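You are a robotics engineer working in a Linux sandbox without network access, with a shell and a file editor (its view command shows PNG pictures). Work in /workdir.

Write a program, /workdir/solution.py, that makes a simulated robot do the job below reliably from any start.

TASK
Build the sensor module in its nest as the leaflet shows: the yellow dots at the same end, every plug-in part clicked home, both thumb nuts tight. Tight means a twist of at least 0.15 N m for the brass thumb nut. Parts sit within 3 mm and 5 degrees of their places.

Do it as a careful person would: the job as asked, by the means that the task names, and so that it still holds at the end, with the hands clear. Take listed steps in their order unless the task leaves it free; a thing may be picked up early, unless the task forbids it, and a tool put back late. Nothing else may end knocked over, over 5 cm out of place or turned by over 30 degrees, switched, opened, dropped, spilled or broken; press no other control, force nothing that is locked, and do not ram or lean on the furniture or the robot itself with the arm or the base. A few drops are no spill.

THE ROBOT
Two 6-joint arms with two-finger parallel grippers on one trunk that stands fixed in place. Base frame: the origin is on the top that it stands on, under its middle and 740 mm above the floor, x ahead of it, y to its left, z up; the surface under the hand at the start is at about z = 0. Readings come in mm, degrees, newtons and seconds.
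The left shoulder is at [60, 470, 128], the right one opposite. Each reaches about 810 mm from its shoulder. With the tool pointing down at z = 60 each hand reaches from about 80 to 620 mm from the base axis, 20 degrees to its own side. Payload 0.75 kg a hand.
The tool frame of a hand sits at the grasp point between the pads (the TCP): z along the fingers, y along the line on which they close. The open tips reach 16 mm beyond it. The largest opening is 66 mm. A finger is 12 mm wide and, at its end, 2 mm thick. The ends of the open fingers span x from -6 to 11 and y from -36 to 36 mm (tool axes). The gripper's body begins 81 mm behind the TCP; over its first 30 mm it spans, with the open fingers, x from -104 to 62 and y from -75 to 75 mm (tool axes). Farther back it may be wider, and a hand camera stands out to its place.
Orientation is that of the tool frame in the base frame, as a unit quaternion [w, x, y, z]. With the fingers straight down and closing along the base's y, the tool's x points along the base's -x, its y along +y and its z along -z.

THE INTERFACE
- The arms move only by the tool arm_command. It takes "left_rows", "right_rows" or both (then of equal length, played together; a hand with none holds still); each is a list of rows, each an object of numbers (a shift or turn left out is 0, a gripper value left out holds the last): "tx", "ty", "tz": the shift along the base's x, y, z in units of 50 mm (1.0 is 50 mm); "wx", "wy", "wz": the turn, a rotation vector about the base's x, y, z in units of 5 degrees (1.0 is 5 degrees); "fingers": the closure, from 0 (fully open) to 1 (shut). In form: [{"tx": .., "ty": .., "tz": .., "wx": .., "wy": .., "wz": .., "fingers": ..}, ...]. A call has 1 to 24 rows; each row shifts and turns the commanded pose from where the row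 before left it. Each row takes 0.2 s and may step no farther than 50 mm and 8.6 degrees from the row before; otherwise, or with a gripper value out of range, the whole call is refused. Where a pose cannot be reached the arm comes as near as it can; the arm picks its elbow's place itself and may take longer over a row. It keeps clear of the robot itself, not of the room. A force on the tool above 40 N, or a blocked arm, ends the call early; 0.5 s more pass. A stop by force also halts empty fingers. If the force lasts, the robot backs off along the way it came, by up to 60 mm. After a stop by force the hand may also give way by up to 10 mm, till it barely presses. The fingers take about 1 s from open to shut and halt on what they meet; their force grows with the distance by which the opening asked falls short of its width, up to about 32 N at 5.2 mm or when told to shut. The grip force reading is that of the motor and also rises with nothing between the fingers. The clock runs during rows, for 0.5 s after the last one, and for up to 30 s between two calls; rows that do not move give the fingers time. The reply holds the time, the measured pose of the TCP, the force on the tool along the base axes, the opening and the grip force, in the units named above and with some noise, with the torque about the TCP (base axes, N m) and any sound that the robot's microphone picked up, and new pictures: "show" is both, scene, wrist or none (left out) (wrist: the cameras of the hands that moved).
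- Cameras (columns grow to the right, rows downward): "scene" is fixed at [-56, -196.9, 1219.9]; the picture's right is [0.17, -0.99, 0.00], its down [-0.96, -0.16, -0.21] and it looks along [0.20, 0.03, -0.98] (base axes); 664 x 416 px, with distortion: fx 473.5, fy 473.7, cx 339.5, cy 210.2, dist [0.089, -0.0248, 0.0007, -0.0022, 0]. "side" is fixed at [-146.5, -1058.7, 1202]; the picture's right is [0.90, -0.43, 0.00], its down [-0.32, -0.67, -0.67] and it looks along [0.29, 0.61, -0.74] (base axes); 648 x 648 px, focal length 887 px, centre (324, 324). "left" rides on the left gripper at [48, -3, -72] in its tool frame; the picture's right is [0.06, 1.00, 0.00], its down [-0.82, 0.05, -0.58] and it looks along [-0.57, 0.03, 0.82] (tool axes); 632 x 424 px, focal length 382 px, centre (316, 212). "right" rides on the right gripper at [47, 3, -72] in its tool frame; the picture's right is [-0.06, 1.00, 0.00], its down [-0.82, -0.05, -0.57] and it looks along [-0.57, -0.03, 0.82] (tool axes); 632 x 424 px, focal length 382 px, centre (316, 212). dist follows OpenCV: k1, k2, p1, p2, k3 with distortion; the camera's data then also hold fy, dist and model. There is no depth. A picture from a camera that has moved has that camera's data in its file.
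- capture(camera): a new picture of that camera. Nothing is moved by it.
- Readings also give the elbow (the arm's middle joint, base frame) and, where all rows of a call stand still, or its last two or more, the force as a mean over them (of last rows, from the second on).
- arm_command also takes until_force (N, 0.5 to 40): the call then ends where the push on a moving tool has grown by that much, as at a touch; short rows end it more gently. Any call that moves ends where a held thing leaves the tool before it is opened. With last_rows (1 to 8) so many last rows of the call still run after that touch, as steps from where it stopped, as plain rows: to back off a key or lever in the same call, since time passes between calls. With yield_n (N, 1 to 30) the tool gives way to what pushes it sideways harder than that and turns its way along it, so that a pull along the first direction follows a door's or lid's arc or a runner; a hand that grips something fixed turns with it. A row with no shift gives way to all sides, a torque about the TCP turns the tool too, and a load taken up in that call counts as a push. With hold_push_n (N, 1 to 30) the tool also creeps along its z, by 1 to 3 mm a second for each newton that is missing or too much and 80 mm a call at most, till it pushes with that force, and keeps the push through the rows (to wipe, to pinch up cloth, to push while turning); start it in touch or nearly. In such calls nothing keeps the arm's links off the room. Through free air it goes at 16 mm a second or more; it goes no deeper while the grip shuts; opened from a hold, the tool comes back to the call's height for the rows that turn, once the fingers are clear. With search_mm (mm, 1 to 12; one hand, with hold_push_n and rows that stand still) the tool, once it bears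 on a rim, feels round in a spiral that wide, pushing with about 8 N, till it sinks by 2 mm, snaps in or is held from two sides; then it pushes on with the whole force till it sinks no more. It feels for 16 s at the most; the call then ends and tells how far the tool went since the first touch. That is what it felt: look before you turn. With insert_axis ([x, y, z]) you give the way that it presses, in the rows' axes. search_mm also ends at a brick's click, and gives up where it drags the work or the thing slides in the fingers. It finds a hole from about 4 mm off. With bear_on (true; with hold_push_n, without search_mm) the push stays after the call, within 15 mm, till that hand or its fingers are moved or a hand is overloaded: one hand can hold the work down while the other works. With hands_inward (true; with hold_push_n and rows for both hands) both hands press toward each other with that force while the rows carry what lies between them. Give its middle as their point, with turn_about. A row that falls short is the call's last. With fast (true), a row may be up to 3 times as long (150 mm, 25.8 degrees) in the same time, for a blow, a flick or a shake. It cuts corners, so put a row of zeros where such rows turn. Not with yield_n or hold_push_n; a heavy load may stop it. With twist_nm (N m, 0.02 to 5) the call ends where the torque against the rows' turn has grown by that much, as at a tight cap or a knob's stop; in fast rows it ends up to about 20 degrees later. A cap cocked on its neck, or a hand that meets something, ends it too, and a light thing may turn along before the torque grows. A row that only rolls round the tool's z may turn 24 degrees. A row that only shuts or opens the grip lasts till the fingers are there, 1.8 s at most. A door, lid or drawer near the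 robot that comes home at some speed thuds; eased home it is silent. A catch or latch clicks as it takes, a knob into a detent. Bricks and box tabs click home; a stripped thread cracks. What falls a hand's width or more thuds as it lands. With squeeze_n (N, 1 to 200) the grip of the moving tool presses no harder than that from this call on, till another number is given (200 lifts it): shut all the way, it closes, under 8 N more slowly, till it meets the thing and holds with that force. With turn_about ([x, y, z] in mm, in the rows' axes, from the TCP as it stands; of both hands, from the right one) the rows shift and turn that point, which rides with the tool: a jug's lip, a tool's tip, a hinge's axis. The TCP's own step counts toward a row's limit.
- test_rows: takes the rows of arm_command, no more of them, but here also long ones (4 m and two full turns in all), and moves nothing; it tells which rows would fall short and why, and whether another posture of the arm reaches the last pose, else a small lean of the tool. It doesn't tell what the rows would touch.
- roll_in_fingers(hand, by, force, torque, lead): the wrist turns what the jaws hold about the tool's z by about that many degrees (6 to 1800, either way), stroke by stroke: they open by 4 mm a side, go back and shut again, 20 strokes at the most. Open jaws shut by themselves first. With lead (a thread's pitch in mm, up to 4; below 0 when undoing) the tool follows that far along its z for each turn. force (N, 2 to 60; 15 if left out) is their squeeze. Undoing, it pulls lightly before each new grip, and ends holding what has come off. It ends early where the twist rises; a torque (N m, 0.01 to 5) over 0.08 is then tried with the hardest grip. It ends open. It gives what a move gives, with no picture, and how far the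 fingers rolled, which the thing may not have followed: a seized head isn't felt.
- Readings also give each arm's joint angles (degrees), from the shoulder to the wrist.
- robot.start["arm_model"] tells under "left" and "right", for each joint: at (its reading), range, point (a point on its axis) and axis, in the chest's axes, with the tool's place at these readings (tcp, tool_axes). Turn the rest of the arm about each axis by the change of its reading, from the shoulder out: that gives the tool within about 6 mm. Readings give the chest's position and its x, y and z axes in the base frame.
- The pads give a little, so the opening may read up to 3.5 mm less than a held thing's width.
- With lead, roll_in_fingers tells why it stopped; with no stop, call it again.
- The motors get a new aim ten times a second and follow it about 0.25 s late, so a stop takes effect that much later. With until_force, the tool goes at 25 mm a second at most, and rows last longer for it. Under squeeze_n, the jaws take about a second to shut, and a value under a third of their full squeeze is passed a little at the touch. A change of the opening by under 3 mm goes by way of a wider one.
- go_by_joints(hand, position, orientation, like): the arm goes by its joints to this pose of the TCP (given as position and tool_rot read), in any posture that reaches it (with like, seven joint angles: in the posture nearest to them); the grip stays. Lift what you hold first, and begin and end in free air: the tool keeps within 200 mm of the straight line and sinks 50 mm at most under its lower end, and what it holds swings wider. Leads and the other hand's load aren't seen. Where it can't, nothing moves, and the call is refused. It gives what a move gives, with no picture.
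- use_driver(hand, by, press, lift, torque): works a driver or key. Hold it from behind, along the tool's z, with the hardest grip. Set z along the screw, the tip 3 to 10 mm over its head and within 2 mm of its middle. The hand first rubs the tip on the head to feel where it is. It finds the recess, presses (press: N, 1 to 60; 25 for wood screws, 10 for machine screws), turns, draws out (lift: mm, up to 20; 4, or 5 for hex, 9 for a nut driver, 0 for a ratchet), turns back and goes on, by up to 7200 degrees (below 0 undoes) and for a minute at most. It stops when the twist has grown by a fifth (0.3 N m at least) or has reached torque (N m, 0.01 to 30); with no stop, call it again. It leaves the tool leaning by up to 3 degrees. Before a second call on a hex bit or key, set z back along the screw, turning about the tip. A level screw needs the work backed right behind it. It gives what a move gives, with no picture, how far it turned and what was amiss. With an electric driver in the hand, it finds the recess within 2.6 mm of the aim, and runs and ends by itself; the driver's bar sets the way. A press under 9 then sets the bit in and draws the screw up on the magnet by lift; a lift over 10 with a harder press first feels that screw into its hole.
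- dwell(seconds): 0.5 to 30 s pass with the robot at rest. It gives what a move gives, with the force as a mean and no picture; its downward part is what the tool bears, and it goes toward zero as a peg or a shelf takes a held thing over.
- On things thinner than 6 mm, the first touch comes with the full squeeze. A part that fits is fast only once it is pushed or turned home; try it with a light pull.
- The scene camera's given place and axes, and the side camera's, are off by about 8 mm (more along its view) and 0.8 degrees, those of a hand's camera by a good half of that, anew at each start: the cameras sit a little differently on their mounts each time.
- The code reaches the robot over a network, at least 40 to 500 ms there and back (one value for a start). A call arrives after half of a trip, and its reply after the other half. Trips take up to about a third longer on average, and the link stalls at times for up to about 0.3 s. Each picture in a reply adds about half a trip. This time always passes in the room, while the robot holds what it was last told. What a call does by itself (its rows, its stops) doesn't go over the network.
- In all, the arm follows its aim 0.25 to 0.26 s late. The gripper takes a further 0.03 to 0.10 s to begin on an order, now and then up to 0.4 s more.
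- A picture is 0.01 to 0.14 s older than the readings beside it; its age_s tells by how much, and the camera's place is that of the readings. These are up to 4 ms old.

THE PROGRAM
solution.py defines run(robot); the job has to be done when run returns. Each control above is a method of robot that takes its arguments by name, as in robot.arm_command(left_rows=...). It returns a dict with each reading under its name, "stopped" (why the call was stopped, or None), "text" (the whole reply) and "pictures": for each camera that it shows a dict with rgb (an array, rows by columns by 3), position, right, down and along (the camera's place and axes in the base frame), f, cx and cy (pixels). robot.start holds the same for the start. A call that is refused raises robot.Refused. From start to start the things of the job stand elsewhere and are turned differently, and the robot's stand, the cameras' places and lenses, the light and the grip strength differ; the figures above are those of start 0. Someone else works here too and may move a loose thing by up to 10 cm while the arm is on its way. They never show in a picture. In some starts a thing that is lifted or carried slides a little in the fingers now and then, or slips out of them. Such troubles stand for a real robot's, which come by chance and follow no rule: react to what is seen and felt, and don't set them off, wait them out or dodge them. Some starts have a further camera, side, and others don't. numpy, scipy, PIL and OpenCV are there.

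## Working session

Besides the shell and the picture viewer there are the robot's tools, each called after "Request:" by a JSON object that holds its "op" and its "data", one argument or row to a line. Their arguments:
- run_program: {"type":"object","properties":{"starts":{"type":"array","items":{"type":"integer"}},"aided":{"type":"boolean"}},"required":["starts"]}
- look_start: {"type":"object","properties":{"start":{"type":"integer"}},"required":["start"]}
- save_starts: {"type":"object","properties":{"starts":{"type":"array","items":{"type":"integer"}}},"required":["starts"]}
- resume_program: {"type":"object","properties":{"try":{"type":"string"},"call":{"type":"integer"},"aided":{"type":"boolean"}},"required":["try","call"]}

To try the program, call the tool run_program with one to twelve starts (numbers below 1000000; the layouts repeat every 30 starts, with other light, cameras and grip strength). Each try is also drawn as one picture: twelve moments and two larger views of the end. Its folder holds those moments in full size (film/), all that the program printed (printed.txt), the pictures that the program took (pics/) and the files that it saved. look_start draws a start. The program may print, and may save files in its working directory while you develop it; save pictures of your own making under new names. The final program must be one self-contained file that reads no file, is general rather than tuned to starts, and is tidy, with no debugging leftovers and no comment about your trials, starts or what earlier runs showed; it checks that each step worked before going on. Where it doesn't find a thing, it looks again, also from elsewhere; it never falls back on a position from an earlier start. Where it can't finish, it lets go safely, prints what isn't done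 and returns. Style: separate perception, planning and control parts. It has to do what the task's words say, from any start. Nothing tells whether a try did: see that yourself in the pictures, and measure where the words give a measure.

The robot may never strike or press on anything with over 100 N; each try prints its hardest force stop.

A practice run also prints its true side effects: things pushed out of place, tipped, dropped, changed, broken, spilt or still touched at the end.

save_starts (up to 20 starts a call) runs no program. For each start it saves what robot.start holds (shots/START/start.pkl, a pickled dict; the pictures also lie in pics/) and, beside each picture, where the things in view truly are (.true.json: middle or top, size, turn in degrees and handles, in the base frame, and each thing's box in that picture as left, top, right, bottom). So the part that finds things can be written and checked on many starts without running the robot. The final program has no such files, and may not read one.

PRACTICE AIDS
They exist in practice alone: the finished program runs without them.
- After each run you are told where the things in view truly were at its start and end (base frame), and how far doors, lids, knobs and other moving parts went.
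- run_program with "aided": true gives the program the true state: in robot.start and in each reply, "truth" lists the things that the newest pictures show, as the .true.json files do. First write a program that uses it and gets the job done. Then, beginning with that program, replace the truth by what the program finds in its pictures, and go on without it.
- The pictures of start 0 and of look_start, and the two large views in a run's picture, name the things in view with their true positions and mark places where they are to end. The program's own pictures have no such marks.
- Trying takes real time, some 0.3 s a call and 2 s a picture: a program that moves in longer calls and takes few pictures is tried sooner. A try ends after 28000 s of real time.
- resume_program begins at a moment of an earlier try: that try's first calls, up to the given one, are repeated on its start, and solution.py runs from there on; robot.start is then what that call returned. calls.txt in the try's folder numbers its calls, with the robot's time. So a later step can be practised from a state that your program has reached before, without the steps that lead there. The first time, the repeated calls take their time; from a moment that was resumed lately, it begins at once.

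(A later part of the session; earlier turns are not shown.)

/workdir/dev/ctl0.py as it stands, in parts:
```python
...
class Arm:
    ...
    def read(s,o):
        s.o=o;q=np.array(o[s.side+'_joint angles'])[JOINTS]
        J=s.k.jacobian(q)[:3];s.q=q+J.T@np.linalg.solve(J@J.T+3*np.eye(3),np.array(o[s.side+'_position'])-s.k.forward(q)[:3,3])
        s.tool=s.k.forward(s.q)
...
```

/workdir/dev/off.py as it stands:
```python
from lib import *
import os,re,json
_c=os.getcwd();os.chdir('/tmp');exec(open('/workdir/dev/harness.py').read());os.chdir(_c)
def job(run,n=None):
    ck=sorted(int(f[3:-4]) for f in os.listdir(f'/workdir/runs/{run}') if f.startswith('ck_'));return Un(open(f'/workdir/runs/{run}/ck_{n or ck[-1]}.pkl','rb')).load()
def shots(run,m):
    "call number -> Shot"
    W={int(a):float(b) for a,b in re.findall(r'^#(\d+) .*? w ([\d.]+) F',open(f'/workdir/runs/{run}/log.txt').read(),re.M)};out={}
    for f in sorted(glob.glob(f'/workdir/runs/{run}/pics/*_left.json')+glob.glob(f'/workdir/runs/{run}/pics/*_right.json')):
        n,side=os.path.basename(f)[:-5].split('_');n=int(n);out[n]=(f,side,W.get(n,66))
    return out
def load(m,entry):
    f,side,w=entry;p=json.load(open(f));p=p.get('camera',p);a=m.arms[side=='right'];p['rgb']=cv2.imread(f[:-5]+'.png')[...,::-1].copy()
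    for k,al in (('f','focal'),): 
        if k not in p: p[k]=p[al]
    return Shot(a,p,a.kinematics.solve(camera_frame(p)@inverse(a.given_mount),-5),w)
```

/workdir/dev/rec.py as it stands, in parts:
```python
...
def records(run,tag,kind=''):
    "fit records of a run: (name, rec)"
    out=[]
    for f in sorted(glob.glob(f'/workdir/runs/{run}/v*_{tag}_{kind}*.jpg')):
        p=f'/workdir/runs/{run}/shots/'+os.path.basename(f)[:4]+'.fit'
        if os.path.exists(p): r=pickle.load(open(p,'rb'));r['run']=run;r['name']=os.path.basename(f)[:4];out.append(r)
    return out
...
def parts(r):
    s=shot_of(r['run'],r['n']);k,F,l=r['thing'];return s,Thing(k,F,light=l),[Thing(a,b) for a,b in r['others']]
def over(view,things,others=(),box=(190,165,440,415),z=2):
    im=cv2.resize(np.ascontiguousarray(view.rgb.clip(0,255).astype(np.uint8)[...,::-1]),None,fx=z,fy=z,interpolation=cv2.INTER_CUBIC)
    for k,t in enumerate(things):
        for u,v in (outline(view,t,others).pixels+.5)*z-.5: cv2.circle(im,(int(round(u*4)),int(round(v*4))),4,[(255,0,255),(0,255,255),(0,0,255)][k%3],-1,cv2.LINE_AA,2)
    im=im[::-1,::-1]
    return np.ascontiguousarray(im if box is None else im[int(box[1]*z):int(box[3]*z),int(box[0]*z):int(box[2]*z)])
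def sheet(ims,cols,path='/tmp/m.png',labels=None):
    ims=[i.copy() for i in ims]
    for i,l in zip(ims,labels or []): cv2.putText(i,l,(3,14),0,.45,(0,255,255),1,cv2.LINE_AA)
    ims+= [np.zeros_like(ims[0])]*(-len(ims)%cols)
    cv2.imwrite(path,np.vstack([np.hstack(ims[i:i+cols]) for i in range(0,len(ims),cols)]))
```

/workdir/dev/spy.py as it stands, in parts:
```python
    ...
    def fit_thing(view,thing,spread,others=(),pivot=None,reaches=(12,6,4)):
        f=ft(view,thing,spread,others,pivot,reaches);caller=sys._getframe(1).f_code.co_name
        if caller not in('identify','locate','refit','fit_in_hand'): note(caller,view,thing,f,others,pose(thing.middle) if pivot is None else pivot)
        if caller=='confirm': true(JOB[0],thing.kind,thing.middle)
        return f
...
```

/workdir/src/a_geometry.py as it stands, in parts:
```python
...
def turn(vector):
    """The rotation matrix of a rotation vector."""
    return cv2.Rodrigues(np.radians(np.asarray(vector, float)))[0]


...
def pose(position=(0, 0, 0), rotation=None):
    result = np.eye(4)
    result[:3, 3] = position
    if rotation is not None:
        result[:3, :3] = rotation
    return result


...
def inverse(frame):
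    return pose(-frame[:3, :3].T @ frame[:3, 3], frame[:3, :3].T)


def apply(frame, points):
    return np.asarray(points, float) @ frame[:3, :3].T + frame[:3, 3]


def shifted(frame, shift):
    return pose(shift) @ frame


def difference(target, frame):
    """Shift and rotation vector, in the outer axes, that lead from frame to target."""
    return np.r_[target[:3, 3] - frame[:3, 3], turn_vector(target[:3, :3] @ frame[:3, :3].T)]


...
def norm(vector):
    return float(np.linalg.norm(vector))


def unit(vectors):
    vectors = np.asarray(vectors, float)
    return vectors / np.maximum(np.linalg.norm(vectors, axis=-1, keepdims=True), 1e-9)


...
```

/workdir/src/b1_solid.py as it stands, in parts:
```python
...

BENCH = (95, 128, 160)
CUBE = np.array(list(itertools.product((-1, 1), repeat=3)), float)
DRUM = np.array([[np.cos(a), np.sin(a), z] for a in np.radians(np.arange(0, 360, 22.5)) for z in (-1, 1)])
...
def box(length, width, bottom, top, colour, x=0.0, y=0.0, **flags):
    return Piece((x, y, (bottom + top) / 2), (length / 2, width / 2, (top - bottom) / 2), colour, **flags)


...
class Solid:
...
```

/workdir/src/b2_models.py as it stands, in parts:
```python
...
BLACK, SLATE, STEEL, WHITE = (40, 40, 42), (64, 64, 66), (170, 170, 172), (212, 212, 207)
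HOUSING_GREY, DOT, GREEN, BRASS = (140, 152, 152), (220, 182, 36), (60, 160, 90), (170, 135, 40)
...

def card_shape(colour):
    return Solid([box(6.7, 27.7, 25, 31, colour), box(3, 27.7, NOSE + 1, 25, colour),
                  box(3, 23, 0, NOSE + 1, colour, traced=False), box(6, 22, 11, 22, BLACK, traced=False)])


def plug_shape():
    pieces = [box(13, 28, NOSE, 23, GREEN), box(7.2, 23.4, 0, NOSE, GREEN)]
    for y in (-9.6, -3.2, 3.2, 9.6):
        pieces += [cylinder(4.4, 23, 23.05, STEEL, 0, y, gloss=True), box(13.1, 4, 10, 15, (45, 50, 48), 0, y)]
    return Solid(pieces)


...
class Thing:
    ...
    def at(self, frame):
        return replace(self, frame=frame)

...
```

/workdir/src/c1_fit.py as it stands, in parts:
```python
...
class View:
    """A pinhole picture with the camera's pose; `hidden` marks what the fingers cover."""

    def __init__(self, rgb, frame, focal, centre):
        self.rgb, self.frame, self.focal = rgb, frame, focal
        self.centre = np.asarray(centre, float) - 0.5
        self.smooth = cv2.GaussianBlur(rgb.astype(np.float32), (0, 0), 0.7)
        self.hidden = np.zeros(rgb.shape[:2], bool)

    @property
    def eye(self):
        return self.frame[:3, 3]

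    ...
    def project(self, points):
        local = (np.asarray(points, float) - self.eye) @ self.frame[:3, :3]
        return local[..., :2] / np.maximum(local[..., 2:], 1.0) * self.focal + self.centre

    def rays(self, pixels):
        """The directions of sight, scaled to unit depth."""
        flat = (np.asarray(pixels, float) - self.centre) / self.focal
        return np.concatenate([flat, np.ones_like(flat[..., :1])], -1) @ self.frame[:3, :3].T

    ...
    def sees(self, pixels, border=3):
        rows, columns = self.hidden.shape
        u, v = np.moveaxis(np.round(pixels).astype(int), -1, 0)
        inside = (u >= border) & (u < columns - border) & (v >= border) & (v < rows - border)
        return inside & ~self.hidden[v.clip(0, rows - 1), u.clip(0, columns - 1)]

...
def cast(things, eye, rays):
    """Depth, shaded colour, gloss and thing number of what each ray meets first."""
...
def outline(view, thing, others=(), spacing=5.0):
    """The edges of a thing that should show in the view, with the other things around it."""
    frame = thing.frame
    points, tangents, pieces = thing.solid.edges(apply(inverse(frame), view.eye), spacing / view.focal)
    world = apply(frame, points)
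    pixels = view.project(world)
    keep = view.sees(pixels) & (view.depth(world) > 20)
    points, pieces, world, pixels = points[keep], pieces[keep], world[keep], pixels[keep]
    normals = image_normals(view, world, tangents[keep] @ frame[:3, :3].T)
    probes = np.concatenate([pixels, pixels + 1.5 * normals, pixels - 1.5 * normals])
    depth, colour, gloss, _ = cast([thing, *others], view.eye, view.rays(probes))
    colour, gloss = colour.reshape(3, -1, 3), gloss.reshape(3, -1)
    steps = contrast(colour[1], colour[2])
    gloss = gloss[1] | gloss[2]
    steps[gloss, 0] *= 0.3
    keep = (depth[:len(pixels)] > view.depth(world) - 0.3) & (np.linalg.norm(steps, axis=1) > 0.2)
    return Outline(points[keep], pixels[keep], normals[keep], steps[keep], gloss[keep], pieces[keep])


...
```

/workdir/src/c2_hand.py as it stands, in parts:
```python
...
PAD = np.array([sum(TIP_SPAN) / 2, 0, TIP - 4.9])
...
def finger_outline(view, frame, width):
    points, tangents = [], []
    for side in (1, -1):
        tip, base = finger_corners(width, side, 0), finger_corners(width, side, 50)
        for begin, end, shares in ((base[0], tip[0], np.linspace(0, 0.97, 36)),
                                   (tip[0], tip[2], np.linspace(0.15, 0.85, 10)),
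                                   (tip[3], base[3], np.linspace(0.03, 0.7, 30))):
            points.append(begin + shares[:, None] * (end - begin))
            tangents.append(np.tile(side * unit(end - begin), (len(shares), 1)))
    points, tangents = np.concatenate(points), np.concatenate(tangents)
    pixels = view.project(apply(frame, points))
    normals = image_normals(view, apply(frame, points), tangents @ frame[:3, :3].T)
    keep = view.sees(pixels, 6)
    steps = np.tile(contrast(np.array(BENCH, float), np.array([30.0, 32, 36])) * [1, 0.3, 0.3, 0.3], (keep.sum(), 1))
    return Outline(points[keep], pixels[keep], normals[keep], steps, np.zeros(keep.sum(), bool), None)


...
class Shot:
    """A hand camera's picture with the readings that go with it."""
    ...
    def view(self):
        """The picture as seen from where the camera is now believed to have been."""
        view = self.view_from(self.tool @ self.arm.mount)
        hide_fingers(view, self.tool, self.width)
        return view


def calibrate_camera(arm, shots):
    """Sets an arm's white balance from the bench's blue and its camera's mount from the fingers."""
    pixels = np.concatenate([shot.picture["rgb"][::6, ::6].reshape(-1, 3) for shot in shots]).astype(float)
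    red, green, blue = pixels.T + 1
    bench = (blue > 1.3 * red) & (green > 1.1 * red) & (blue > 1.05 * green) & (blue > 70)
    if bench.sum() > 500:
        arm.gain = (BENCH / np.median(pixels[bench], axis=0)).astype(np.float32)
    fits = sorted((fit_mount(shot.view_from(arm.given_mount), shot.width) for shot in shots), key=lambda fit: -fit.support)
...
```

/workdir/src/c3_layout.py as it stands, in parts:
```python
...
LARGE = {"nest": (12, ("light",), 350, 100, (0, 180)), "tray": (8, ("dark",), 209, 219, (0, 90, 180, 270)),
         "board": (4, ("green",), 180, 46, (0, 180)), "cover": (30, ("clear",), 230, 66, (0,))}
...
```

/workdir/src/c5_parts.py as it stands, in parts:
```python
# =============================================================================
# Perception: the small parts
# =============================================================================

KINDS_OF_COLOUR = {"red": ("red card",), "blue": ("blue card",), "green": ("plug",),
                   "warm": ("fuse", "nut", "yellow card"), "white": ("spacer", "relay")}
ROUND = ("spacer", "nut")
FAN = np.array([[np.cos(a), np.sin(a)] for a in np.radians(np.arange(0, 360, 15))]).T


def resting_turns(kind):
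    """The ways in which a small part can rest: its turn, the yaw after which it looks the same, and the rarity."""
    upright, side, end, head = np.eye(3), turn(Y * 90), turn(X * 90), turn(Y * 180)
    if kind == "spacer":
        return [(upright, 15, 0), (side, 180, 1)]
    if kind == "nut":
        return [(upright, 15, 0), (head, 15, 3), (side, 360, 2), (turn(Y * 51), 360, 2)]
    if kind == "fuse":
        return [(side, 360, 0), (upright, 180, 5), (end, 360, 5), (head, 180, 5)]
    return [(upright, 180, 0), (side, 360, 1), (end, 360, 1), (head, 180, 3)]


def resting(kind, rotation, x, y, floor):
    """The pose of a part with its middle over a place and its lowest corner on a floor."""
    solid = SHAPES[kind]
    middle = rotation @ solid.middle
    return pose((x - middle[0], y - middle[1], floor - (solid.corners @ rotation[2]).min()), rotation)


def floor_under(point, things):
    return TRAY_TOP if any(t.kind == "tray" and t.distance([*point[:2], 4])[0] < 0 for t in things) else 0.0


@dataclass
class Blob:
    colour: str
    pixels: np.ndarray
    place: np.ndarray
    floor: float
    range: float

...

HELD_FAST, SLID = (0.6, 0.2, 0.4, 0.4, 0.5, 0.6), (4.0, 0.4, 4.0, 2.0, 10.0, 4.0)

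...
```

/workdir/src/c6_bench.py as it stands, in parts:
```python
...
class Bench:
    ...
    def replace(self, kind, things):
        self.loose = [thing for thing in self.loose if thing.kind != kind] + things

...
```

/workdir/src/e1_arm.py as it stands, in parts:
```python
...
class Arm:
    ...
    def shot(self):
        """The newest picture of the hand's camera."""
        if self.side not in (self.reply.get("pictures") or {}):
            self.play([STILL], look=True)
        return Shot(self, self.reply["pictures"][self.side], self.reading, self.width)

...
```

```bash
cd /workdir; python3 - <<'E'
import re
p='src/c5_parts.py';s=open(p).read()
s=s[:s.index("HELD_FAST, SLID =")].rstrip('\n')+'\n'
open(p,'w').write(s)
open('src/c5b_held.py','w').write('''# =============================================================================
# Perception: the part in the fingers
# =============================================================================

HELD_FAST, SLID = (0.6, 0.2, 0.4, 0.4, 0.5, 0.6), (4.0, 0.4, 4.0, 2.0, 10.0, 4.0)


def edge_strength(view):
    """How strong the edges across the rows and across the columns are, whichever side is the brighter."""
    logs = np.log(cv2.GaussianBlur(view.rgb.astype(np.float32), (0, 0), 1.0) + 20)
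    return np.stack([np.linalg.norm(slope, axis=2).clip(0, 0.06) for slope in np.gradient(logs, axis=(0, 1))], -1)


class Imprint:
    """The look of a small held part, by which a later picture tells whether it has moved in the fingers."""

    SLIDES, TURNS = np.arange(-4, 12.1, 0.5), np.arange(-40, 40.1, 2.5)

    def __init__(self, shot, thing):
        view = shot.view()
        corners = view.project(thing.corners)
        columns, rows = (np.arange(int(low) - 4, int(high) + 5) for low, high in zip(corners.min(0), corners.max(0)))
        pixels = np.stack(np.meshgrid(columns, rows), -1)
        depth = cast([thing], view.eye, view.rays(pixels).reshape(-1, 3))[0].reshape(pixels.shape[:2])
        gap, nearest = ndimage.distance_transform_edt(np.isinf(depth), return_indices=True)
        keep = (gap <= 3) & view.sees(pixels) & (pixels[..., 0] % 3 == 0)
        pixels, depth = pixels[keep], depth[tuple(nearest)][keep]
        self.points = apply(inverse(shot.tool), view.eye + view.rays(pixels) * depth[:, None])
        self.strength = edge_strength(view)[pixels[:, 1], pixels[:, 0]]
        self.down = -shot.tool[2, :3]

    def likeness(self, view, strength, frames):
        """How well a picture agrees with the imprint in each of these poses."""
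        pixels = view.project(np.array([apply(frame, self.points) for frame in frames]))
        weights = view.sees(pixels)[..., None] / len(self.points)
        shares = weights.sum(1, keepdims=True) + 1e-6
        now = cv2.remap(strength, pixels.astype(np.float32), None, cv2.INTER_LINEAR)
        a, b = (values - (weights * values).sum(1, keepdims=True) / shares for values in (self.strength, now))
        ab, aa, bb = ((weights * product) @ [1.0, 0.3] for product in (a * b, a * a, b * b))
        return ab.sum(1) / np.sqrt(aa.sum(1) * bb.sum(1) + 1e-12) * np.sqrt(shares[:, 0, 0])

    def follow(self, shot):
        """The part's slide and turn since, in the tool frame, and how sure that is."""
        view, tool = shot.view(), shot.tool
        strength, best = edge_strength(view), (-np.inf, None, None)
        for down, angle in itertools.product((self.down, -tool[2, :3]), self.TURNS):
            turned = pose(PAD, turn(Y * angle)) @ pose(-PAD)
            motions = [shifted(turned, unit(down * [1, 0, 1]) * slide) for slide in self.SLIDES]
            likeness = self.likeness(view, strength, [tool @ motion for motion in motions])
            liking = likeness - 0.005 * np.abs(self.SLIDES) - 0.002 * abs(angle) - 0.04 * ((self.SLIDES != 0) * 1 + (angle != 0))
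            number = liking.argmax()
            best = max(best, (liking[number], motions[number], likeness[number]), key=lambda entry: entry[0])
        return best[1:]


def fit_in_hand(view, thing, tool, others, spread):
    return fit_thing(view, thing, spread, others, tool @ pose(PAD), (8, 5, 4) if spread is HELD_FAST else (24, 12, 6, 4))
''')
E
cat dev/lib.py | head -20; cd dev; cat > t42.py <<'E'
from rec import *
import time
ims=[];lab=[]
def tr(s,t):
    T=[x for x in s.truth if t.kind.split()[0] in x['name'] and 'rest' not in x['name']]
    if not T: return None
    x=min(T,key=lambda x:norm(np.array(x['centre'])-t.middle));return apply(inverse(s.tool),x['centre'])
for run in sorted(os.path.basename(d) for d in glob.glob('/workdir/runs/024*')):
    R=sorted(records(run,'hand')+records(run,'refit'),key=lambda r:r['name']);H={r['name'] for r in records(run,'hand')};prev=None;line=[];L=[]
    for r in R:
        if r['name'] not in H: prev=None;continue
        s,t,o=parts(r)
        if t.kind in LARGE: continue
        if prev is None: g=inverse(s.tool)@t.frame
        else:
            s0,t0=prev;t1=time.time();M,l=Imprint(s0,t0).follow(s);dt=time.time()-t1;g=M@g;d=difference(inverse(pose(PAD))@M@pose(PAD),np.eye(4));L.append(l)
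            a,b=tr(s0,t0),tr(s,t.at(s.tool@g));td=(b-a) if a is not None and b is not None else np.full(3,np.nan)
            if norm(d)>0.01 or l<.3 or norm(td[[0,2]])>3:
                print(run[4:],r['name'],t.kind,f'l{l:.2f} x{d[0]:.1f} z{d[2]:.1f} r{d[4]:.1f} true',td[[0,2]].round(1))
                ims+=[over(s0.view(),[t0],z=1),over(s.view(),[t.at(s.tool@g)],z=1)];lab+=[run[4:]+' '+r['name'],f'{d[0]:.1f} {d[2]:.1f} {d[4]:.0f}']
        prev=s,t.at(s.tool@g)
    print(run,len(L),np.percentile(L,[0,10,50]).round(2),f'{dt:.2f}s')
sheet(ims[:48],8,labels=lab)
E
python3 t42.py
```

```text
import sys,glob,pickle,time
sys.path.insert(0,'/workdir');sys.path.insert(0,'/workdir/dev')
for _f in sorted(glob.glob('/workdir/src/*.py')): exec(compile(open(_f).read(),_f,'exec'))
from data import *
from mont import mont
np.set_printoptions(suppress=True,linewidth=200,precision=2)
def qR(q): return Rotation.from_quat(np.roll(q,-1)).as_matrix()
def camframe(p): return pose(p['position'],Rotation.from_matrix(np.array([p['right'],p['down'],p['along']]).T).as_matrix())
def toolpose(o,side): return pose(o[side+'_position'],qR(o[side+'_tool_rot']))
def draw(view,lines,scale=2,crop=None,flip=True):
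    im=cv2.resize(np.ascontiguousarray(view.rgb[...,::-1]),None,fx=scale,fy=scale,interpolation=cv2.INTER_CUBIC)
    for k,px in enumerate(lines):
        for u,v in (px+.5)*scale-.5: cv2.circle(im,(int(round(u*4)),int(round(v*4))),4,[(255,0,255),(0,255,255),(0,0,255)][k%3],-1,cv2.LINE_AA,2)
    if crop:
        c=np.concatenate(lines).mean(0)*scale if len(crop)==2 else np.array(crop[2:])*scale
        x=int(np.clip(c[0]-crop[0]/2,0,im.shape[1]-crop[0]));y=int(np.clip(c[1]-crop[1]/2,0,im.shape[0]-crop[1]));im=im[y:y+crop[1],x:x+crop[0]]
    return np.ascontiguousarray(im[::-1,::-1]) if flip else im
start0 v004 spacer l0.80 x0.0 z0.0 r0.0 true [ 5.2 -0.6]
start0 v017 spacer l0.72 x0.0 z0.0 r0.0 true [-2.5 -1.8]
start0 v049 blue card l0.80 x0.5 z-1.4 r0.0 true [-4.3 -2.9]
start0 v057 blue card l0.80 x0.0 z0.0 r0.0 true [-5.6  1. ]
start0 v062 blue card l0.74 x0.0 z0.0 r0.0 true [-4.7 -0.3]
start0 v065 blue card l0.81 x0.0 z0.0 r0.0 true [-5.   0.3]
start0 v074 yellow card l0.69 x0.0 z0.0 r0.0 true [4.1 3.1]
start0 v077 yellow card l0.81 x0.0 z0.0 r0.0 true [-4.2 -2.6]
start0 v080 yellow card l0.68 x0.0 z0.0 r0.0 true [0.5 3.2]
start0 v085 yellow card l0.70 x0.0 z0.0 r0.0 true [2.7 2. ]
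start0 v088 yellow card l0.84 x-0.4 z0.3 r0.0 true [-5.2 -0.5]
start0 v099 fuse l0.80 x0.0 z0.0 r0.0 true [-3.2  3.6]
start0 v102 fuse l0.73 x0.0 z0.0 r0.0 true [-7.1 -2.1]
start0 v111 fuse l0.83 x0.0 z0.0 r0.0 true [4.5 0.6]
start0 v121 plug l0.73 x0.0 z0.0 r0.0 true [-3.5  0.2]
start0 v127 plug l0.87 x-1.3 z2.2 r0.0 true [-2.   1.7]
024_start0 28 [0.44 0.61 0.73] 0.91s
start1 v016 spacer l0.71 x0.0 z0.0 r2.5 true [-2.3 -2.4]
start1 v022 spacer l0.60 x-0.0 z0.5 r0.0 true [-4.3 -0.1]
start1 v048 blue card l0.71 x0.0 z0.0 r0.0 true [5.7 0.6]
start1 v051 blue card l0.47 x0.0 z0.0 r0.0 true [-6.1  0. ]
start1 v058 yellow card l0.76 x-0.0 z0.5 r0.0 true [5.2 1.1]
start1 v063 yellow card l0.71 x0.0 z0.0 r0.0 true [ 3.9 -0.4]
start1 v066 yellow card l0.78 x0.0 z0.0 r0.0 true [2.3 2.6]
start1 v071 yellow card l0.77 x0.0 z0.0 r0.0 true [-1.8 -7. ]
start1 v074 yellow card l0.59 x0.0 z0.0 r0.0 true [ 3.8 -1.8]
start1 v082 relay l0.77 x-4.2 z11.2 r2.5 true [-1.6  2.6]
start1 v094 relay l0.58 x0.0 z0.0 r0.0 true [ 5.3 -1. ]
start1 v099 fuse l0.81 x0.0 z0.0 r0.0 true [ 2.3 -2.7]
start1 v104 fuse l0.84 x0.0 z0.0 r0.0 true [ 1.1 -2.8]
start1 v112 fuse l0.86 x0.0 z0.0 r0.0 true [-2.   2.5]
start1 v117 fuse l0.86 x0.0 z0.0 r0.0 true [ 1.6 -3.1]
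024_start1 22 [0.45 0.58 0.74] 0.74s
start3 v004 spacer l0.53 x0.0 z0.0 r0.0 true [-5.3 -0. ]
start3 v016 spacer l0.82 x0.0 z0.0 r0.0 true [-4.4  3.6]
start3 v042 red card l0.78 x0.0 z0.0 r0.0 true [-4.8  0.6]
start3 v049 blue card l0.69 x0.0 z0.0 r0.0 true [-3.8  2. ]
start3 v058 blue card l0.84 x0.4 z-0.3 r0.0 true [-0.2 -2.7]
start3 v068 blue card l0.81 x0.0 z0.0 r0.0 true [-2.9  3.2]
start3 v076 yellow card l0.74 x0.0 z0.0 r0.0 true [-4.1  2.8]
start3 v083 relay l0.40 x0.1 z-0.5 r0.0 true [2.7 0.5]
start3 v089 fuse l0.83 x0.4 z-0.3 r0.0 true [2.9 2.9]
start3 v099 fuse l0.68 x0.0 z0.0 r0.0 true [3.  3.7]
start3 v116 plug l0.83 x-0.3 z0.4 r0.0 true [ 2.  -0.1]
start3 v131 nut l0.61 x0.0 z0.0 r0.0 true [-6.  -0.2]
024_start3 22 [0.4  0.53 0.69] 0.84s
start4 v004 spacer l0.64 x0.0 z0.0 r0.0 true [ 4.9 -0.1]
start4 v050 red card l0.67 x-0.0 z0.5 r0.0 true [ 0.  -0.7]
start4 v101 plug l0.58 x0.2 z-1.0 r0.0 true [-1.5 -0.2]
024_start4 16 [0.54 0.58 0.67] 0.99s
start5 v004 spacer l0.60 x0.0 z0.0 r0.0 true [-4.2 -0.2]
start5 v012 spacer l0.46 x0.0 z0.0 r0.0 true [-14.2  -3. ]
start5 v027 spacer l0.64 x0.0 z0.0 r0.0 true [-11.3  -0.1]
start5 v030 spacer l0.60 x0.0 z0.0 r0.0 true [7.3 0.4]
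start5 v066 relay l0.83 x0.0 z0.0 r0.0 true [-4.4  4.2]
start5 v069 relay l0.81 x0.0 z0.0 r0.0 true [6.7 0.4]
start5 v075 fuse l0.68 x0.0 z0.0 r0.0 true [-4.3 -6. ]
start5 v077 fuse l0.64 x0.0 z0.0 r-30.0 true [-4.1 -1.4]
start5 v094 plug l0.86 x0.0 z4.0 r0.0 true [1.1 3.8]
start5 v099 plug l0.75 x0.0 z0.0 r0.0 true [-6.9  0.8]
024_start5 14 [0.46 0.6  0.75] 1.48s
start6 v014 spacer l0.73 x0.0 z0.0 r0.0 true [5.2 0.7]
start6 v022 spacer l0.80 x0.0 z0.0 r2.5 true [-0.5 -0.2]
start6 v044 red card l0.74 x0.0 z0.5 r0.0 true [5.5 0.5]
start6 v049 red card l0.63 x0.0 z0.0 r0.0 true [3.9 2. ]
start6 v052 red card l0.76 x0.0 z0.0 r0.0 true [-6.1 -1.5]
start6 v063 blue card l0.70 x0.0 z0.0 r0.0 true [-6.6 -1.9]
start6 v070 yellow card l0.74 x0.1 z0.5 r0.0 true [ 5.5 -1.2]
start6 v079 relay l0.74 x0.0 z0.0 r0.0 true [ 4.1 -0. ]
start6 v088 fuse l0.65 x0.0 z0.0 r0.0 true [-2.9 -2.9]
start6 v094 fuse l0.62 x0.0 z0.0 r0.0 true [ 2.8 -1.1]
start6 v097 fuse l0.66 x0.0 z0.0 r0.0 true [-2.5 -3.3]
start6 v109 plug l0.85 x0.0 z0.0 r0.0 true [-3.4 -1. ]
start6 v112 plug l0.50 x0.0 z0.0 r0.0 true [ 3.3 -2.4]
start6 v134 nut l0.82 x0.0 z0.0 r0.0 true [-3.9 -2.2]
start6 v142 nut l0.45 x0.0 z0.0 r0.0 true [ 3.1 -1.5]
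024_start6 26 [0.45 0.52 0.7 ] 0.71s
start7 v060 yellow card l0.74 x0.0 z0.0 r0.0 true [-4.6 -0.1]
start7 v063 yellow card l0.75 x-0.4 z0.3 r0.0 true [-1.   3.3]
start7 v068 yellow card l0.77 x0.0 z0.0 r0.0 true [-7.7 -0.2]
start7 v083 fuse l0.77 x0.0 z0.0 r0.0 true [ 5.9 -0.4]
start7 v092 fuse l0.69 x0.0 z0.5 r0.0 true [ 2.  -0.8]
start7 v095 fuse l0.76 x-1.7 z1.8 r0.0 true [-1.1  4. ]
start7 v097 fuse l0.66 x-1.7 z1.8 r15.0 true [ 2.8 -1.8]
start7 v098 fuse l0.68 x0.0 z0.0 r12.5 true [ 2.3 -0.7]
start7 v106 plug l0.82 x0.0 z0.0 r0.0 true [-3.7 -0.4]
start7 v108 plug l0.88 x-0.0 z-1.0 r2.5 true [ 0.1 -1. ]
start7 v109 plug l0.84 x-0.0 z-0.5 r0.0 true [ 0.6 -1.2]
start7 v115 plug l0.80 x0.0 z0.5 r0.0 true [-3.5  1.1]
start7 v128 nut l0.54 x0.0 z2.5 r0.0 true [-4.7  2.5]
start7 v136 nut l0.61 x0.7 z0.7 r0.0 true [5.8 0.9]
start7 v139 nut l0.63 x0.0 z0.0 r0.0 true [-4.5  1.1]
024_start7 26 [0.54 0.61 0.74] 1.02s
start8 v010 spacer l0.82 x0.0 z0.0 r0.0 true [-2.8 -2.7]
start8 v017 spacer l0.46 x0.5 z-1.4 r0.0 true [5.4 3.5]
start8 v039 red card l0.77 x0.1 z6.0 r0.0 true [-4.7  5.5]
start8 v044 red card l0.70 x0.0 z0.0 r0.0 true [-6.3 -4.8]
start8 v047 red card l0.80 x0.0 z0.0 r0.0 true [5.6 0.4]
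start8 v050 red card l0.69 x0.0 z0.0 r0.0 true [-1.7 -2.8]
start8 v055 red card l0.69 x0.0 z0.0 r0.0 true [-5.7 -4.4]
start8 v058 red card l0.80 x0.0 z0.0 r0.0 true [6.7 0.4]
start8 v068 blue card l0.78 x0.0 z0.5 r0.0 true [1.5 1.6]
start8 v072 blue card l0.64 x0.0 z0.0 r0.0 true [-3.1 -1.1]
start8 v079 yellow card l0.73 x0.1 z-0.5 r0.0 true [4.8 2.1]
start8 v091 fuse l0.63 x0.0 z0.0 r0.0 true [4.1 0.3]
start8 v097 fuse l0.74 x0.0 z0.0 r0.0 true [-1.3  7.6]
start8 v104 plug l0.76 x0.0 z0.0 r0.0 true [5.9 2.3]
start8 v111 plug l0.69 x0.1 z0.5 r0.0 true [-3.   1.7]
start8 v125 nut l0.43 x0.0 z0.0 r-7.5 true [-0.1 -1.2]
start8 v132 nut l0.50 x0.0 z0.0 r-7.5 true [-0.  -1.2]
start8 v136 nut l0.65 x-0.0 z-0.5 r0.0 true [-2.4 -2.4]
start8 v143 nut l0.85 x0.0 z0.0 r0.0 true [4.8 0.5]
024_start8 31 [0.43 0.48 0.69] 1.09s
```

```bash
cd /workdir/dev; cat > t43.py <<'E'
from rec import *
run='024_start1';R={r['name']:r for r in records(run,'hand')};n=sorted(R);i=n.index('v082')
s0,t0,_=parts(R[n[i-1]]);s,t,o=parts(R['v082']);g=inverse(s0.tool)@t0.frame
I=Imprint(s0,t0);v=s.view();st=edge_strength(v)
for a in (-10,-5,0,5,10,15):
    T=pose(PAD,turn(Y*a))@pose(-PAD);d=unit(-s.tool[2,:3]*[1,0,1])
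    print(a,I.likeness(v,st,[s.tool@shifted(T,d*k) for k in range(-2,15,1)]).round(2))
M,l=I.follow(s)
print([x for x in s0.truth if 'relay' in x['name']],[x for x in s.truth if 'relay' in x['name']], t0.middle, t.at(s.tool@g).middle)
b=(230,190,410,370)
sheet([over(s0.view(),[],box=b,z=2),over(s0.view(),[t0],box=b,z=2),over(v,[],box=b,z=2),over(v,[t.at(s.tool@M@g)],box=b,z=2)],4)
E
python3 t43.py
```

```text
-10 [0.5  0.53 0.55 0.55 0.52 0.47 0.41 0.35 0.29 0.22 0.16 0.1  0.08 0.08 0.09 0.1  0.11]
-5 [0.39 0.45 0.49 0.53 0.57 0.61 0.65 0.67 0.68 0.65 0.61 0.56 0.5  0.45 0.4  0.34 0.3 ]
0 [0.29 0.3  0.31 0.36 0.41 0.47 0.51 0.55 0.58 0.61 0.65 0.69 0.71 0.7  0.68 0.63 0.58]
5 [0.37 0.37 0.36 0.37 0.38 0.4  0.42 0.45 0.5  0.54 0.58 0.61 0.64 0.67 0.71 0.74 0.76]
10 [0.29 0.33 0.37 0.38 0.38 0.37 0.37 0.38 0.39 0.42 0.45 0.48 0.52 0.55 0.58 0.61 0.64]
15 [0.15 0.15 0.16 0.2  0.26 0.28 0.28 0.27 0.27 0.27 0.27 0.29 0.31 0.34 0.38 0.42 0.45]
[{'name': 'relay', 'centre': [333.0, 281.0, 52.0], 'size': [14.0, 28.0, 31.0], 'yaw': -128.0, 'tilt': 1, 'foot_top_z': [36.0, 68.0]}] [{'name': 'relay', 'centre': [221.0, -140.0, 80.0], 'size': [14.0, 28.0, 31.0], 'yaw': 90.0, 'tilt': 2, 'foot_top_z': [64.0, 95.0]}] [328.45 280.4   50.66] [ 215.72 -137.35   81.6 ]
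```

View /tmp/m.png

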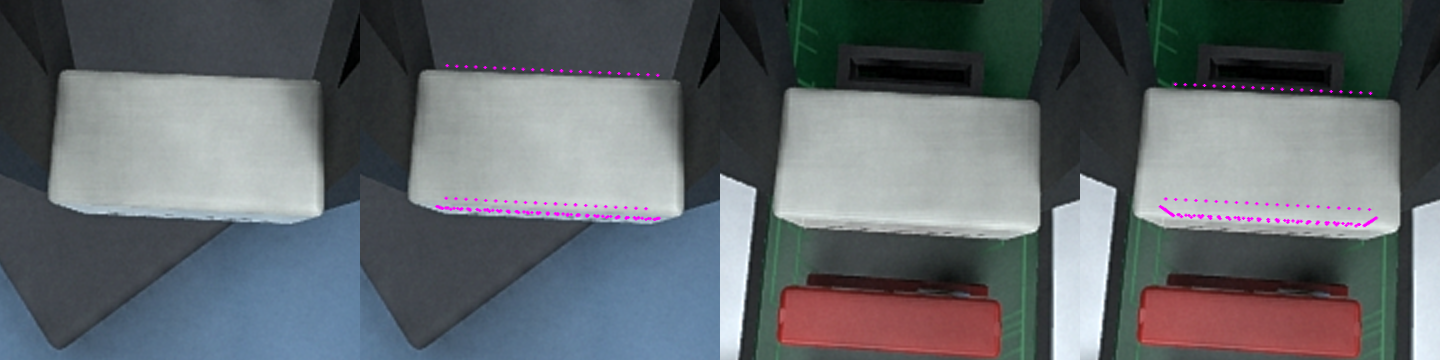

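```bash
cd /workdir; python3 - <<'E'
p='src/c5b_held.py';s=open(p).read()
s=s.replace("keep = (gap <= 3) & view.sees(pixels) & (pixels[..., 0] % 3 == 0)","keep = (gap <= 3) & view.sees(pixels) & (pixels.sum(-1) % 3 == 0)")
s=s.replace("        view = shot.view()\n        corners","        view = shot.grip_view()\n        corners").replace("view, tool = shot.view(), shot.tool","view, tool = shot.grip_view(), shot.tool")
open(p,'w').write(s)
p='src/c2_hand.py';s=open(p).read()
s=s.replace('''        return view


def calibrate_camera''','''        return view

    def grip_view(self):
        """The view for a small part between the fingers, which they can't hide."""
        view = self.view()
        view.hidden, view.backdrop = view.backdrop, view.hidden
        return view


def calibrate_camera''')
open(p,'w').write(s)
p='src/c1_fit.py';s=open(p).read()
s=s.replace('''`hidden` marks what the fingers cover."""''','''`hidden` marks what the fingers cover, `backdrop` where they are behind."""''')
s=s.replace("        self.hidden = np.zeros(rgb.shape[:2], bool)\n","        self.hidden, self.backdrop = np.zeros((2, *rgb.shape[:2]), bool)\n")
s=s.replace('''    depth, colour, gloss, _ = cast([thing, *others], view.eye, view.rays(probes))
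''','''    depth, colour, gloss, owner = cast([thing, *others], view.eye, view.rays(probes))
    behind = (owner != 0) & view.backdrop[tuple(np.round(probes).astype(int).T[::-1])]
    colour[behind], gloss[behind] = FINGER, False
''')
open(p,'w').write(s)
p='src/b1_solid.py';s=open(p).read()
s=s.replace("BENCH = (95, 128, 160)\n","BENCH, FINGER = (95, 128, 160), (30, 32, 36)\n");open(p,'w').write(s)
p='src/c2_hand.py';s=open(p).read()
s=s.replace("np.array([30.0, 32, 36])","np.array(FINGER, float)");open(p,'w').write(s)
E
cd dev; cat > t44.py <<'E'
from rec import *
for run,name in (('1','v082'),('5','v094'),('8','v039'),('7','v095'),('7','v128'),('7','v136'),('0','v127'),('0','v049'),('8','v017'),('5','v077'),('7','v097'),('7','v098')):
    run='024_start'+run;R={r['name']:r for r in records(run,'hand')};n=sorted(R);i=n.index(name)
    s0,t0,_=parts(R[n[i-1]]);s,t,o=parts(R[name]);I=Imprint(s0,t0);v=s.grip_view();st=edge_strength(v);res=[]
    for a in range(-40,41,2):
        T=pose(PAD,turn(Y*a))@pose(-PAD)
        G=[(x,z) for x in np.arange(-4,4.1,.5) for z in np.arange(-3,9,.5)]
        l=I.likeness(v,st,[s.tool@shifted(T,(x,0,z)) for x,z in G]);k=l.argmax();res.append((l[k].round(2),*G[k],a))
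    b=max(res);z=[r for r in res if r[3]==0][0]
    print(run[4:],name,t.kind,'down',(-s0.tool[2,[0,2]]).round(1),(-s.tool[2,[0,2]]).round(1),'best',*b,'| r0',*z[:3])
E
python3 t44.py
```

```text
start1 v082 relay down [-0.4  0.9] [-0.4  0.9] best 0.79 0.5 3.5 2 | r0 0.78 0.5 3.0
start5 v094 plug down [0. 1.] [0. 1.] best 0.86 0.0 3.5 -2 | r0 0.85 0.0 4.0
start8 v039 red card down [0. 1.] [-0.3  1. ] best 0.77 0.5 5.5 0 | r0 0.77 0.5 5.5
start7 v095 fuse down [0.7 0.7] [-0.7  0.7] best 0.75 -1.5 1.0 0 | r0 0.75 -1.5 1.0
start7 v128 nut down [0. 1.] [0. 1.] best 0.55 0.0 3.0 2 | r0 0.55 0.0 2.5
start7 v136 nut down [-0.5  0.9] [0.7 0.7] best 0.65 0.5 1.0 -4 | r0 0.63 0.5 1.5
start0 v127 plug down [-0.5  0.9] [-0.5  0.9] best 0.85 -1.5 3.0 0 | r0 0.85 -1.5 3.0
start0 v049 blue card down [-0.3  0.9] [-0.4  0.9] best 0.84 -0.5 -0.5 -2 | r0 0.83 -1.0 1.0
start8 v017 spacer down [-0.3  0.9] [-0.3  0.9] best 0.52 0.0 -0.5 0 | r0 0.52 0.0 -0.5
start5 v077 fuse down [0.7 0.7] [0.7 0.8] best 0.73 1.0 2.5 -28 | r0 0.41 1.0 -2.0
start7 v097 fuse down [-0.7  0.7] [-0.5  0.9] best 0.71 1.0 -2.0 14 | r0 0.57 -1.0 -2.5
start7 v098 fuse down [-0.5  0.9] [-0.5  0.9] best 0.62 0.0 -3.0 -6 | r0 0.61 -0.5 -1.0
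```

```bash
cd /workdir; python3 - <<'E'
p='src/c5b_held.py';s=open(p).read()
a=s.index("class Imprint");b=s.index("def fit_in_hand")
s=s[:a]+'''class Imprint:
    """The look of a small held part, by which a later picture tells whether it has moved in the fingers."""

    SLIDES = np.array([(x, 0, z) for x in np.arange(-4, 4.1, 0.5) for z in np.arange(-4, 9.1, 1.0)])
    TURNS = np.arange(-42, 43, 3)

    def __init__(self, shot, thing):
        view = shot.grip_view()
        corners = view.project(thing.corners)
        columns, rows = (np.arange(int(low) - 4, int(high) + 5) for low, high in zip(corners.min(0), corners.max(0)))
        pixels = np.stack(np.meshgrid(columns, rows), -1)
        depth = cast([thing], view.eye, view.rays(pixels).reshape(-1, 3))[0].reshape(pixels.shape[:2])
        gap, nearest = ndimage.distance_transform_edt(np.isinf(depth), return_indices=True)
        chosen = np.random.default_rng(0).permutation(np.argwhere((gap <= 3) & view.sees(pixels)))[:1200]
        pixels, depth = pixels[tuple(chosen.T)], depth[tuple(nearest)][tuple(chosen.T)]
        self.points = apply(inverse(shot.tool), view.eye + view.rays(pixels) * depth[:, None])
        strength = edge_strength(view)[pixels[:, 1], pixels[:, 0]]
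        self.strength = unit((strength - strength.mean(0)).ravel())

    def follow(self, shot):
        """The part's slide and turn since then, in the tool frame, and how well the picture agrees with that."""
        view = shot.grip_view()
        camera, strength, options = inverse(view.frame) @ shot.tool, edge_strength(view), []
        slides = (self.SLIDES @ camera[:3, :3].T).astype(np.float32)
        lengths = np.linalg.norm(self.SLIDES, axis=1)
        for angle in self.TURNS:
            turned = pose(PAD, turn(Y * angle)) @ pose(-PAD)
            local = apply(camera @ turned, self.points).astype(np.float32) + slides[:, None]
            pixels = local[..., :2] * (view.focal / local[..., 2:]) + view.centre.astype(np.float32)
            now = cv2.remap(strength, pixels.astype(np.float32), None, cv2.INTER_LINEAR)
            likeness = unit((now - now.mean(1, keepdims=True)).reshape(len(now), -1)) @ self.strength
            liking = likeness - 0.04 * (lengths > 0) - 0.006 * lengths - 0.04 * (angle != 0) - 0.002 * abs(angle)
            best = liking.argmax()
            options.append((liking[best], shifted(turned, self.SLIDES[best]), likeness[best]))
        return max(options, key=lambda option: option[0])[1:]


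'''+s[b:]
open(p,'w').write(s)
p='src/b2_models.py';s=open(p).read()
a=s.index("def card_shape");b=s.index("def plug_shape")
s=s[:a]+'''def card_shape(colour):
    pieces = [box(6.7, 27.7, 25, 31, colour), box(3, 27.7, 6.5, 25, colour), box(3, 23, 0, 6.5, DOT, gloss=True)]
    for side in (-1, 1):
        pieces += [box(1.4, 10.3, 10.5, 20.7, BLACK, side * 2.2, side * 5.7),
                   box(1.8, 6.4, 12.4, 18.8, STEEL, side * 2.4, side * -7.2, gloss=True, traced=False)]
    return Solid(pieces)


'''+s[b:]
open(p,'w').write(s)
E
cd dev; cat > t45.py <<'E'
from rec import *
import time
ims=[];lab=[];S={};out=[]
for run in sorted(os.path.basename(d) for d in glob.glob('/workdir/runs/024*')):
    R=sorted(records(run,'hand')+records(run,'refit'),key=lambda r:r['name']);H={r['name'] for r in records(run,'hand')};prev=None;L=[]
    for r in R:
        if r['name'] not in H: prev=None;continue
        s,t,o=parts(r)
        if t.kind in LARGE: continue
        if prev is None:
            g=inverse(s.tool)@t.frame;pv=s.tool@pose(PAD);v=s.grip_view()
            f=fit_thing(v,t,(1.5,.5,1.5,1,3,1),o,pv,(10,6,4));d=difference(inverse(pv)@f.frame@inverse(t.frame)@pv,np.eye(4))
            S.setdefault(t.kind.split()[-1],[]).append([*d,f.support])
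            if 'card' in t.kind and len(ims)<16: ims.append(over(v,[t.at(f.frame)],o,box=(240,200,400,360),z=2));lab.append(run[4:]+r['name']+' %.1f %.1f %.0f'%(d[0],d[2],d[4]))
        else:
            s0,t0=prev;t1=time.time();M,l=Imprint(s0,t0).follow(s);dt=time.time()-t1;g=M@g;d=difference(inverse(pose(PAD))@M@pose(PAD),np.eye(4));L.append(l)
            if norm(d)>1.2: out.append(f"s{run[9:]} {r['name']} {t.kind[:4]} l{l:.2f} {d[0]:.1f},{d[2]:.0f},{d[4]:.0f}")
        prev=s,t.at(s.tool@g)
    print(run,len(L),np.percentile(L,[0,10,50]).round(2),f'{dt:.2f}s')
print('; '.join(out))
for k,a in S.items(): print(k,len(a),'mean',np.mean(a,0).round(1),'sd',np.std(a,0).round(1),'minsup %.2f'%np.min(a,0)[6])
sheet(ims,4,labels=lab)
E
python3 t45.py
```

```text
024_start0 28 [0.5  0.63 0.76] 0.62s
024_start1 22 [0.41 0.54 0.74] 0.64s
024_start3 22 [0.45 0.6  0.71] 0.73s
024_start4 16 [0.56 0.58 0.65] 0.54s
024_start5 14 [0.51 0.63 0.76] 0.55s
024_start6 26 [0.49 0.53 0.7 ] 0.59s
024_start7 26 [0.54 0.64 0.74] 0.68s
024_start8 31 [0.43 0.51 0.7 ] 0.57s
s0 v127 plug l0.86 -1.5,3,0; s1 v016 spac l0.75 0.0,0,3; s1 v082 rela l0.79 0.5,3,0; s5 v077 fuse l0.66 0.0,0,-30; s5 v094 plug l0.85 0.0,4,0; s6 v022 spac l0.80 0.0,0,3; s7 v063 yell l0.81 -1.5,3,0; s7 v095 fuse l0.73 -1.5,1,0; s7 v097 fuse l0.72 0.0,-2,12; s7 v108 plug l0.87 0.0,-1,3; s7 v128 nut l0.54 0.0,3,0; s7 v136 nut l0.63 0.5,2,0; s8 v039 red  l0.72 0.5,5,0; s8 v125 nut l0.43 0.0,0,-9
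spacer 37 mean [-0.1  0.   0.   0.  -0.2  0.   0.5] sd [0.3 0.1 0.5 0.2 0.7 0.1 0.1] minsup 0.20
card 57 mean [-0.2  0.  -0.2  0.1 -0.2 -0.4  0.5] sd [0.4 0.1 0.7 0.3 2.  0.3 0. ] minsup 0.38
relay 12 mean [-0.1  0.  -0.2 -0.  -0.1 -0.   0.6] sd [0.8 0.1 2.1 0.3 1.  0.1 0.1] minsup 0.36
fuse 25 mean [-0.7  0.1  0.4  0.  -1.1 -0.   0.6] sd [0.6 0.1 1.5 0.2 1.6 0.2 0.1] minsup 0.43
plug 18 mean [-0.2  0.1  0.2 -0.1 -0.  -0.1  0.6] sd [0.3 0.1 0.5 0.3 0.5 0.2 0.1] minsup 0.52
nut 18 mean [ 0.1 -0.  -0.2  0.  -0.1  0.   0.5] sd [0.5 0.1 0.9 0.2 1.5 0.1 0.1] minsup 0.26
```

View /tmp/m.png

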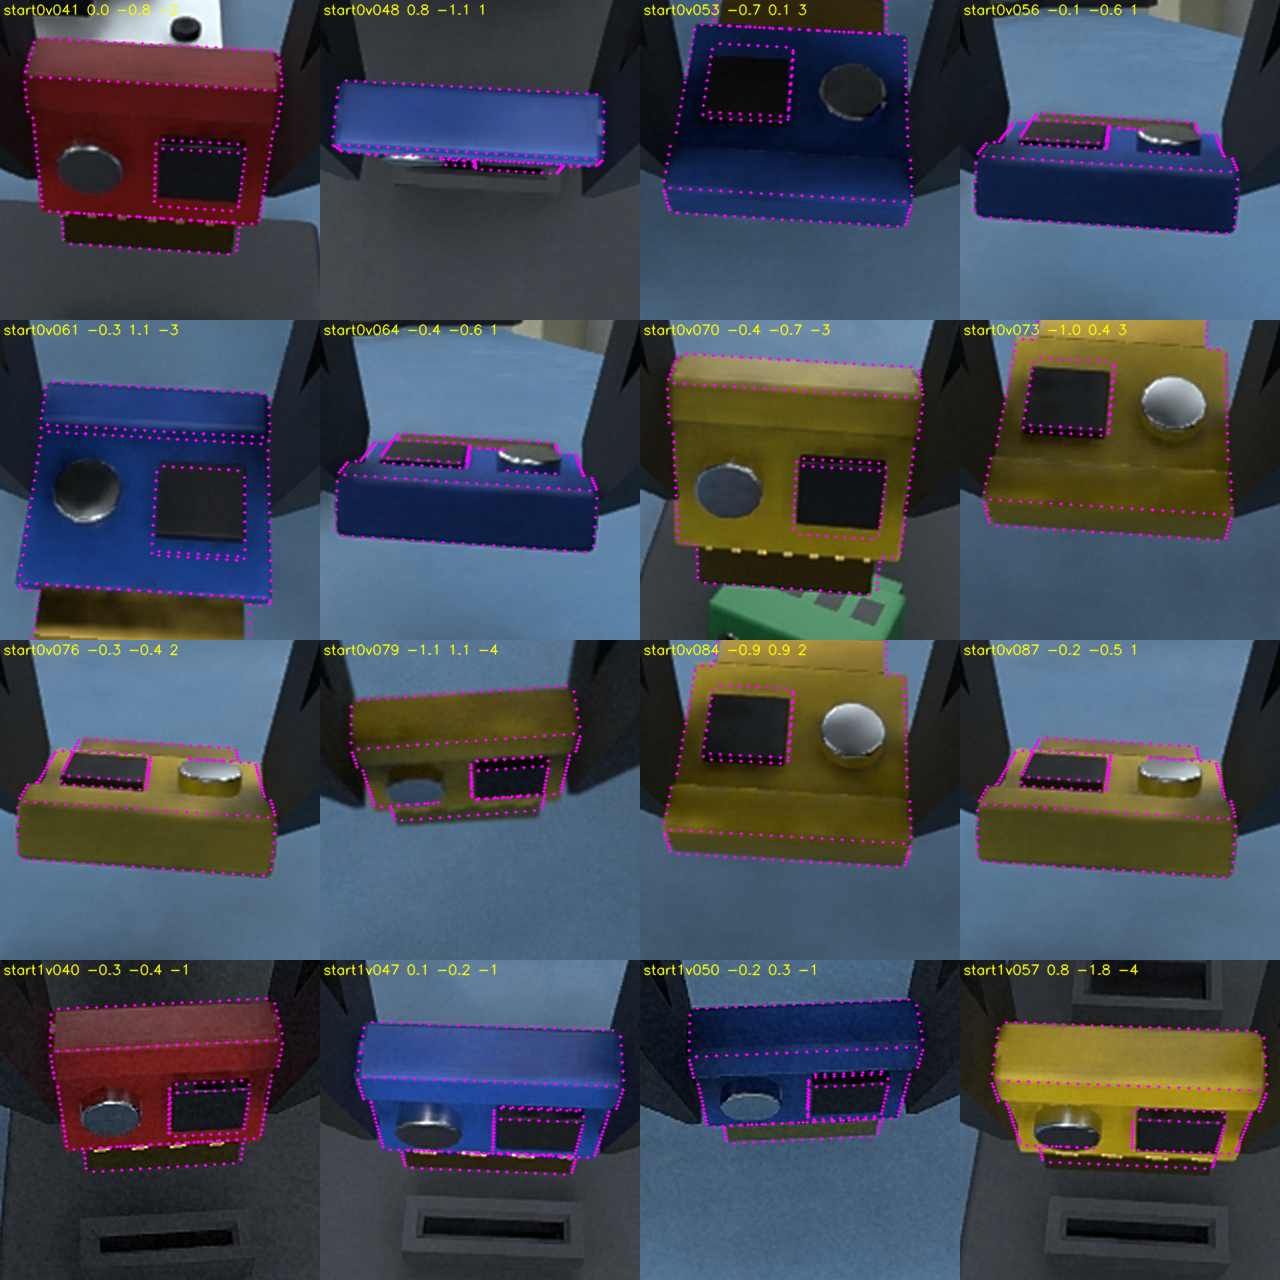

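```bash
cd /workdir
cat > dev/pr.py <<'E'
import sys,glob,re
for f in sorted(glob.glob(f'/workdir/runs/{sys.argv[1]}*/log.txt')):
    L=[re.sub(r'\s+',' ',l).strip() for l in open(f)];out=[]
    for i,l in enumerate(L):
        if l.startswith('====='): kind=l.split()[1]
        if l.startswith('ENTER') and 'True' in l and kind not in('spacer','board','cover','nut'):
            s=kind[:2]+l[:-1].split()[-1] if l[-2]!=' ' else kind[:2]+l.split()[-2];j=i+1
            while L[j].startswith('#') and ' r2 ' in L[j] and L[j+1].endswith('H'):
                h=float(L[j+1][6:].replace(']','').split()[2]);s+=f' {h:.1f}'+('*' if 'snap' in L[j] else '');j+=2
            out.append(s)
    print(f.split('/')[-2][4:],' | '.join(out))
E
python3 dev/pr.py 024
```

```text
start0 re1.8 0.8* | re2.7 2.6 0.2* | fu2.9 2.8 2.4 -2.0* | fu4.1 3.6 0.2* | pl3.5 3.0 0.3* | pl2.2
start1 re3. 2.9 2.2 -0.3* | bl2.3 2.0 -0.3* | ye2.5 2.5 2.4 1.0* | re1.4 0.5*
start3 re3. 2.9 1.9 -1.3* | ye1.9 1.8 -0.6* | re3.2 3.1 2.2 -0.2* | fu2.9 1.9 -1.2 -2.9* | fu2.2 1.7 1.1 -2.6* | pl2. 1.9 -0.3* | pl3.3 2.8 2.3 -1.3*
start4 re0.1 | bl-0.6 -6.8 -9.8 -13.4* | re1.7 1.7 1.6 -1.2* | fu2.8 1.4 -0.5* | fu3.1 1.6 0.7 -2.0* | pl2.1 1.4* | pl1.7 -1.5*
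start5 re-1.3 | bl2.4 1.0 -1.0* | re2.2 -0.1 -0.4 -3.0* | fu3.7 3.8 3.4 -0.0 -2.3 -3.2 | fu3.6 3.7 3.7 3.4 2.6 -5.0
start6 bl1.3 1.2 1.1 -1.6* | ye3.2 1.4 -0.8* | re2.2 2.1 0.6* | fu3.2 2.8 2.4 1.5 0.5 -2.5* | fu3.2 2.9 2.4 2.2 -1.5* | pl3.4 3.0 -0.2* | pl2.3 1.6 -1.3*
start7 re2.1 1.9 -1.2* | bl1. -0.4 -3.7 -5.9* | ye1.3 1.2* | re2.9 2.5 0.9 -1.1* | fu3.1 1.7 -1.4* | fu1.1 -1.2 -1.4 -1.4 -1.6 -4.3 | fu0.3 -0.1 -0.1 -0.1 -0.8 -1.3 | fu0.1 -1.1 -1.5 -1.7 -1.9 -3.1 | pl3.1 3.5 3.2 -2.0 -2.8 -2.8 | pl4.1 4.5 4.2 | pl2.4 2.5 2.4 -0.8* | pl1.9 1.9 -0.4*
start8 re-0.2 -0.3 -0.7* | bl1.6 -2.0* | ye3.4 3.2 2.6 -0.5* | re2.6 2.5 2.1 -0.4* | fu2.8 2.1 0.2 -1.8* | fu2.9 2.1 1.0 -2.1* | pl1.7 1.6 -0.8* | pl-0.7
```

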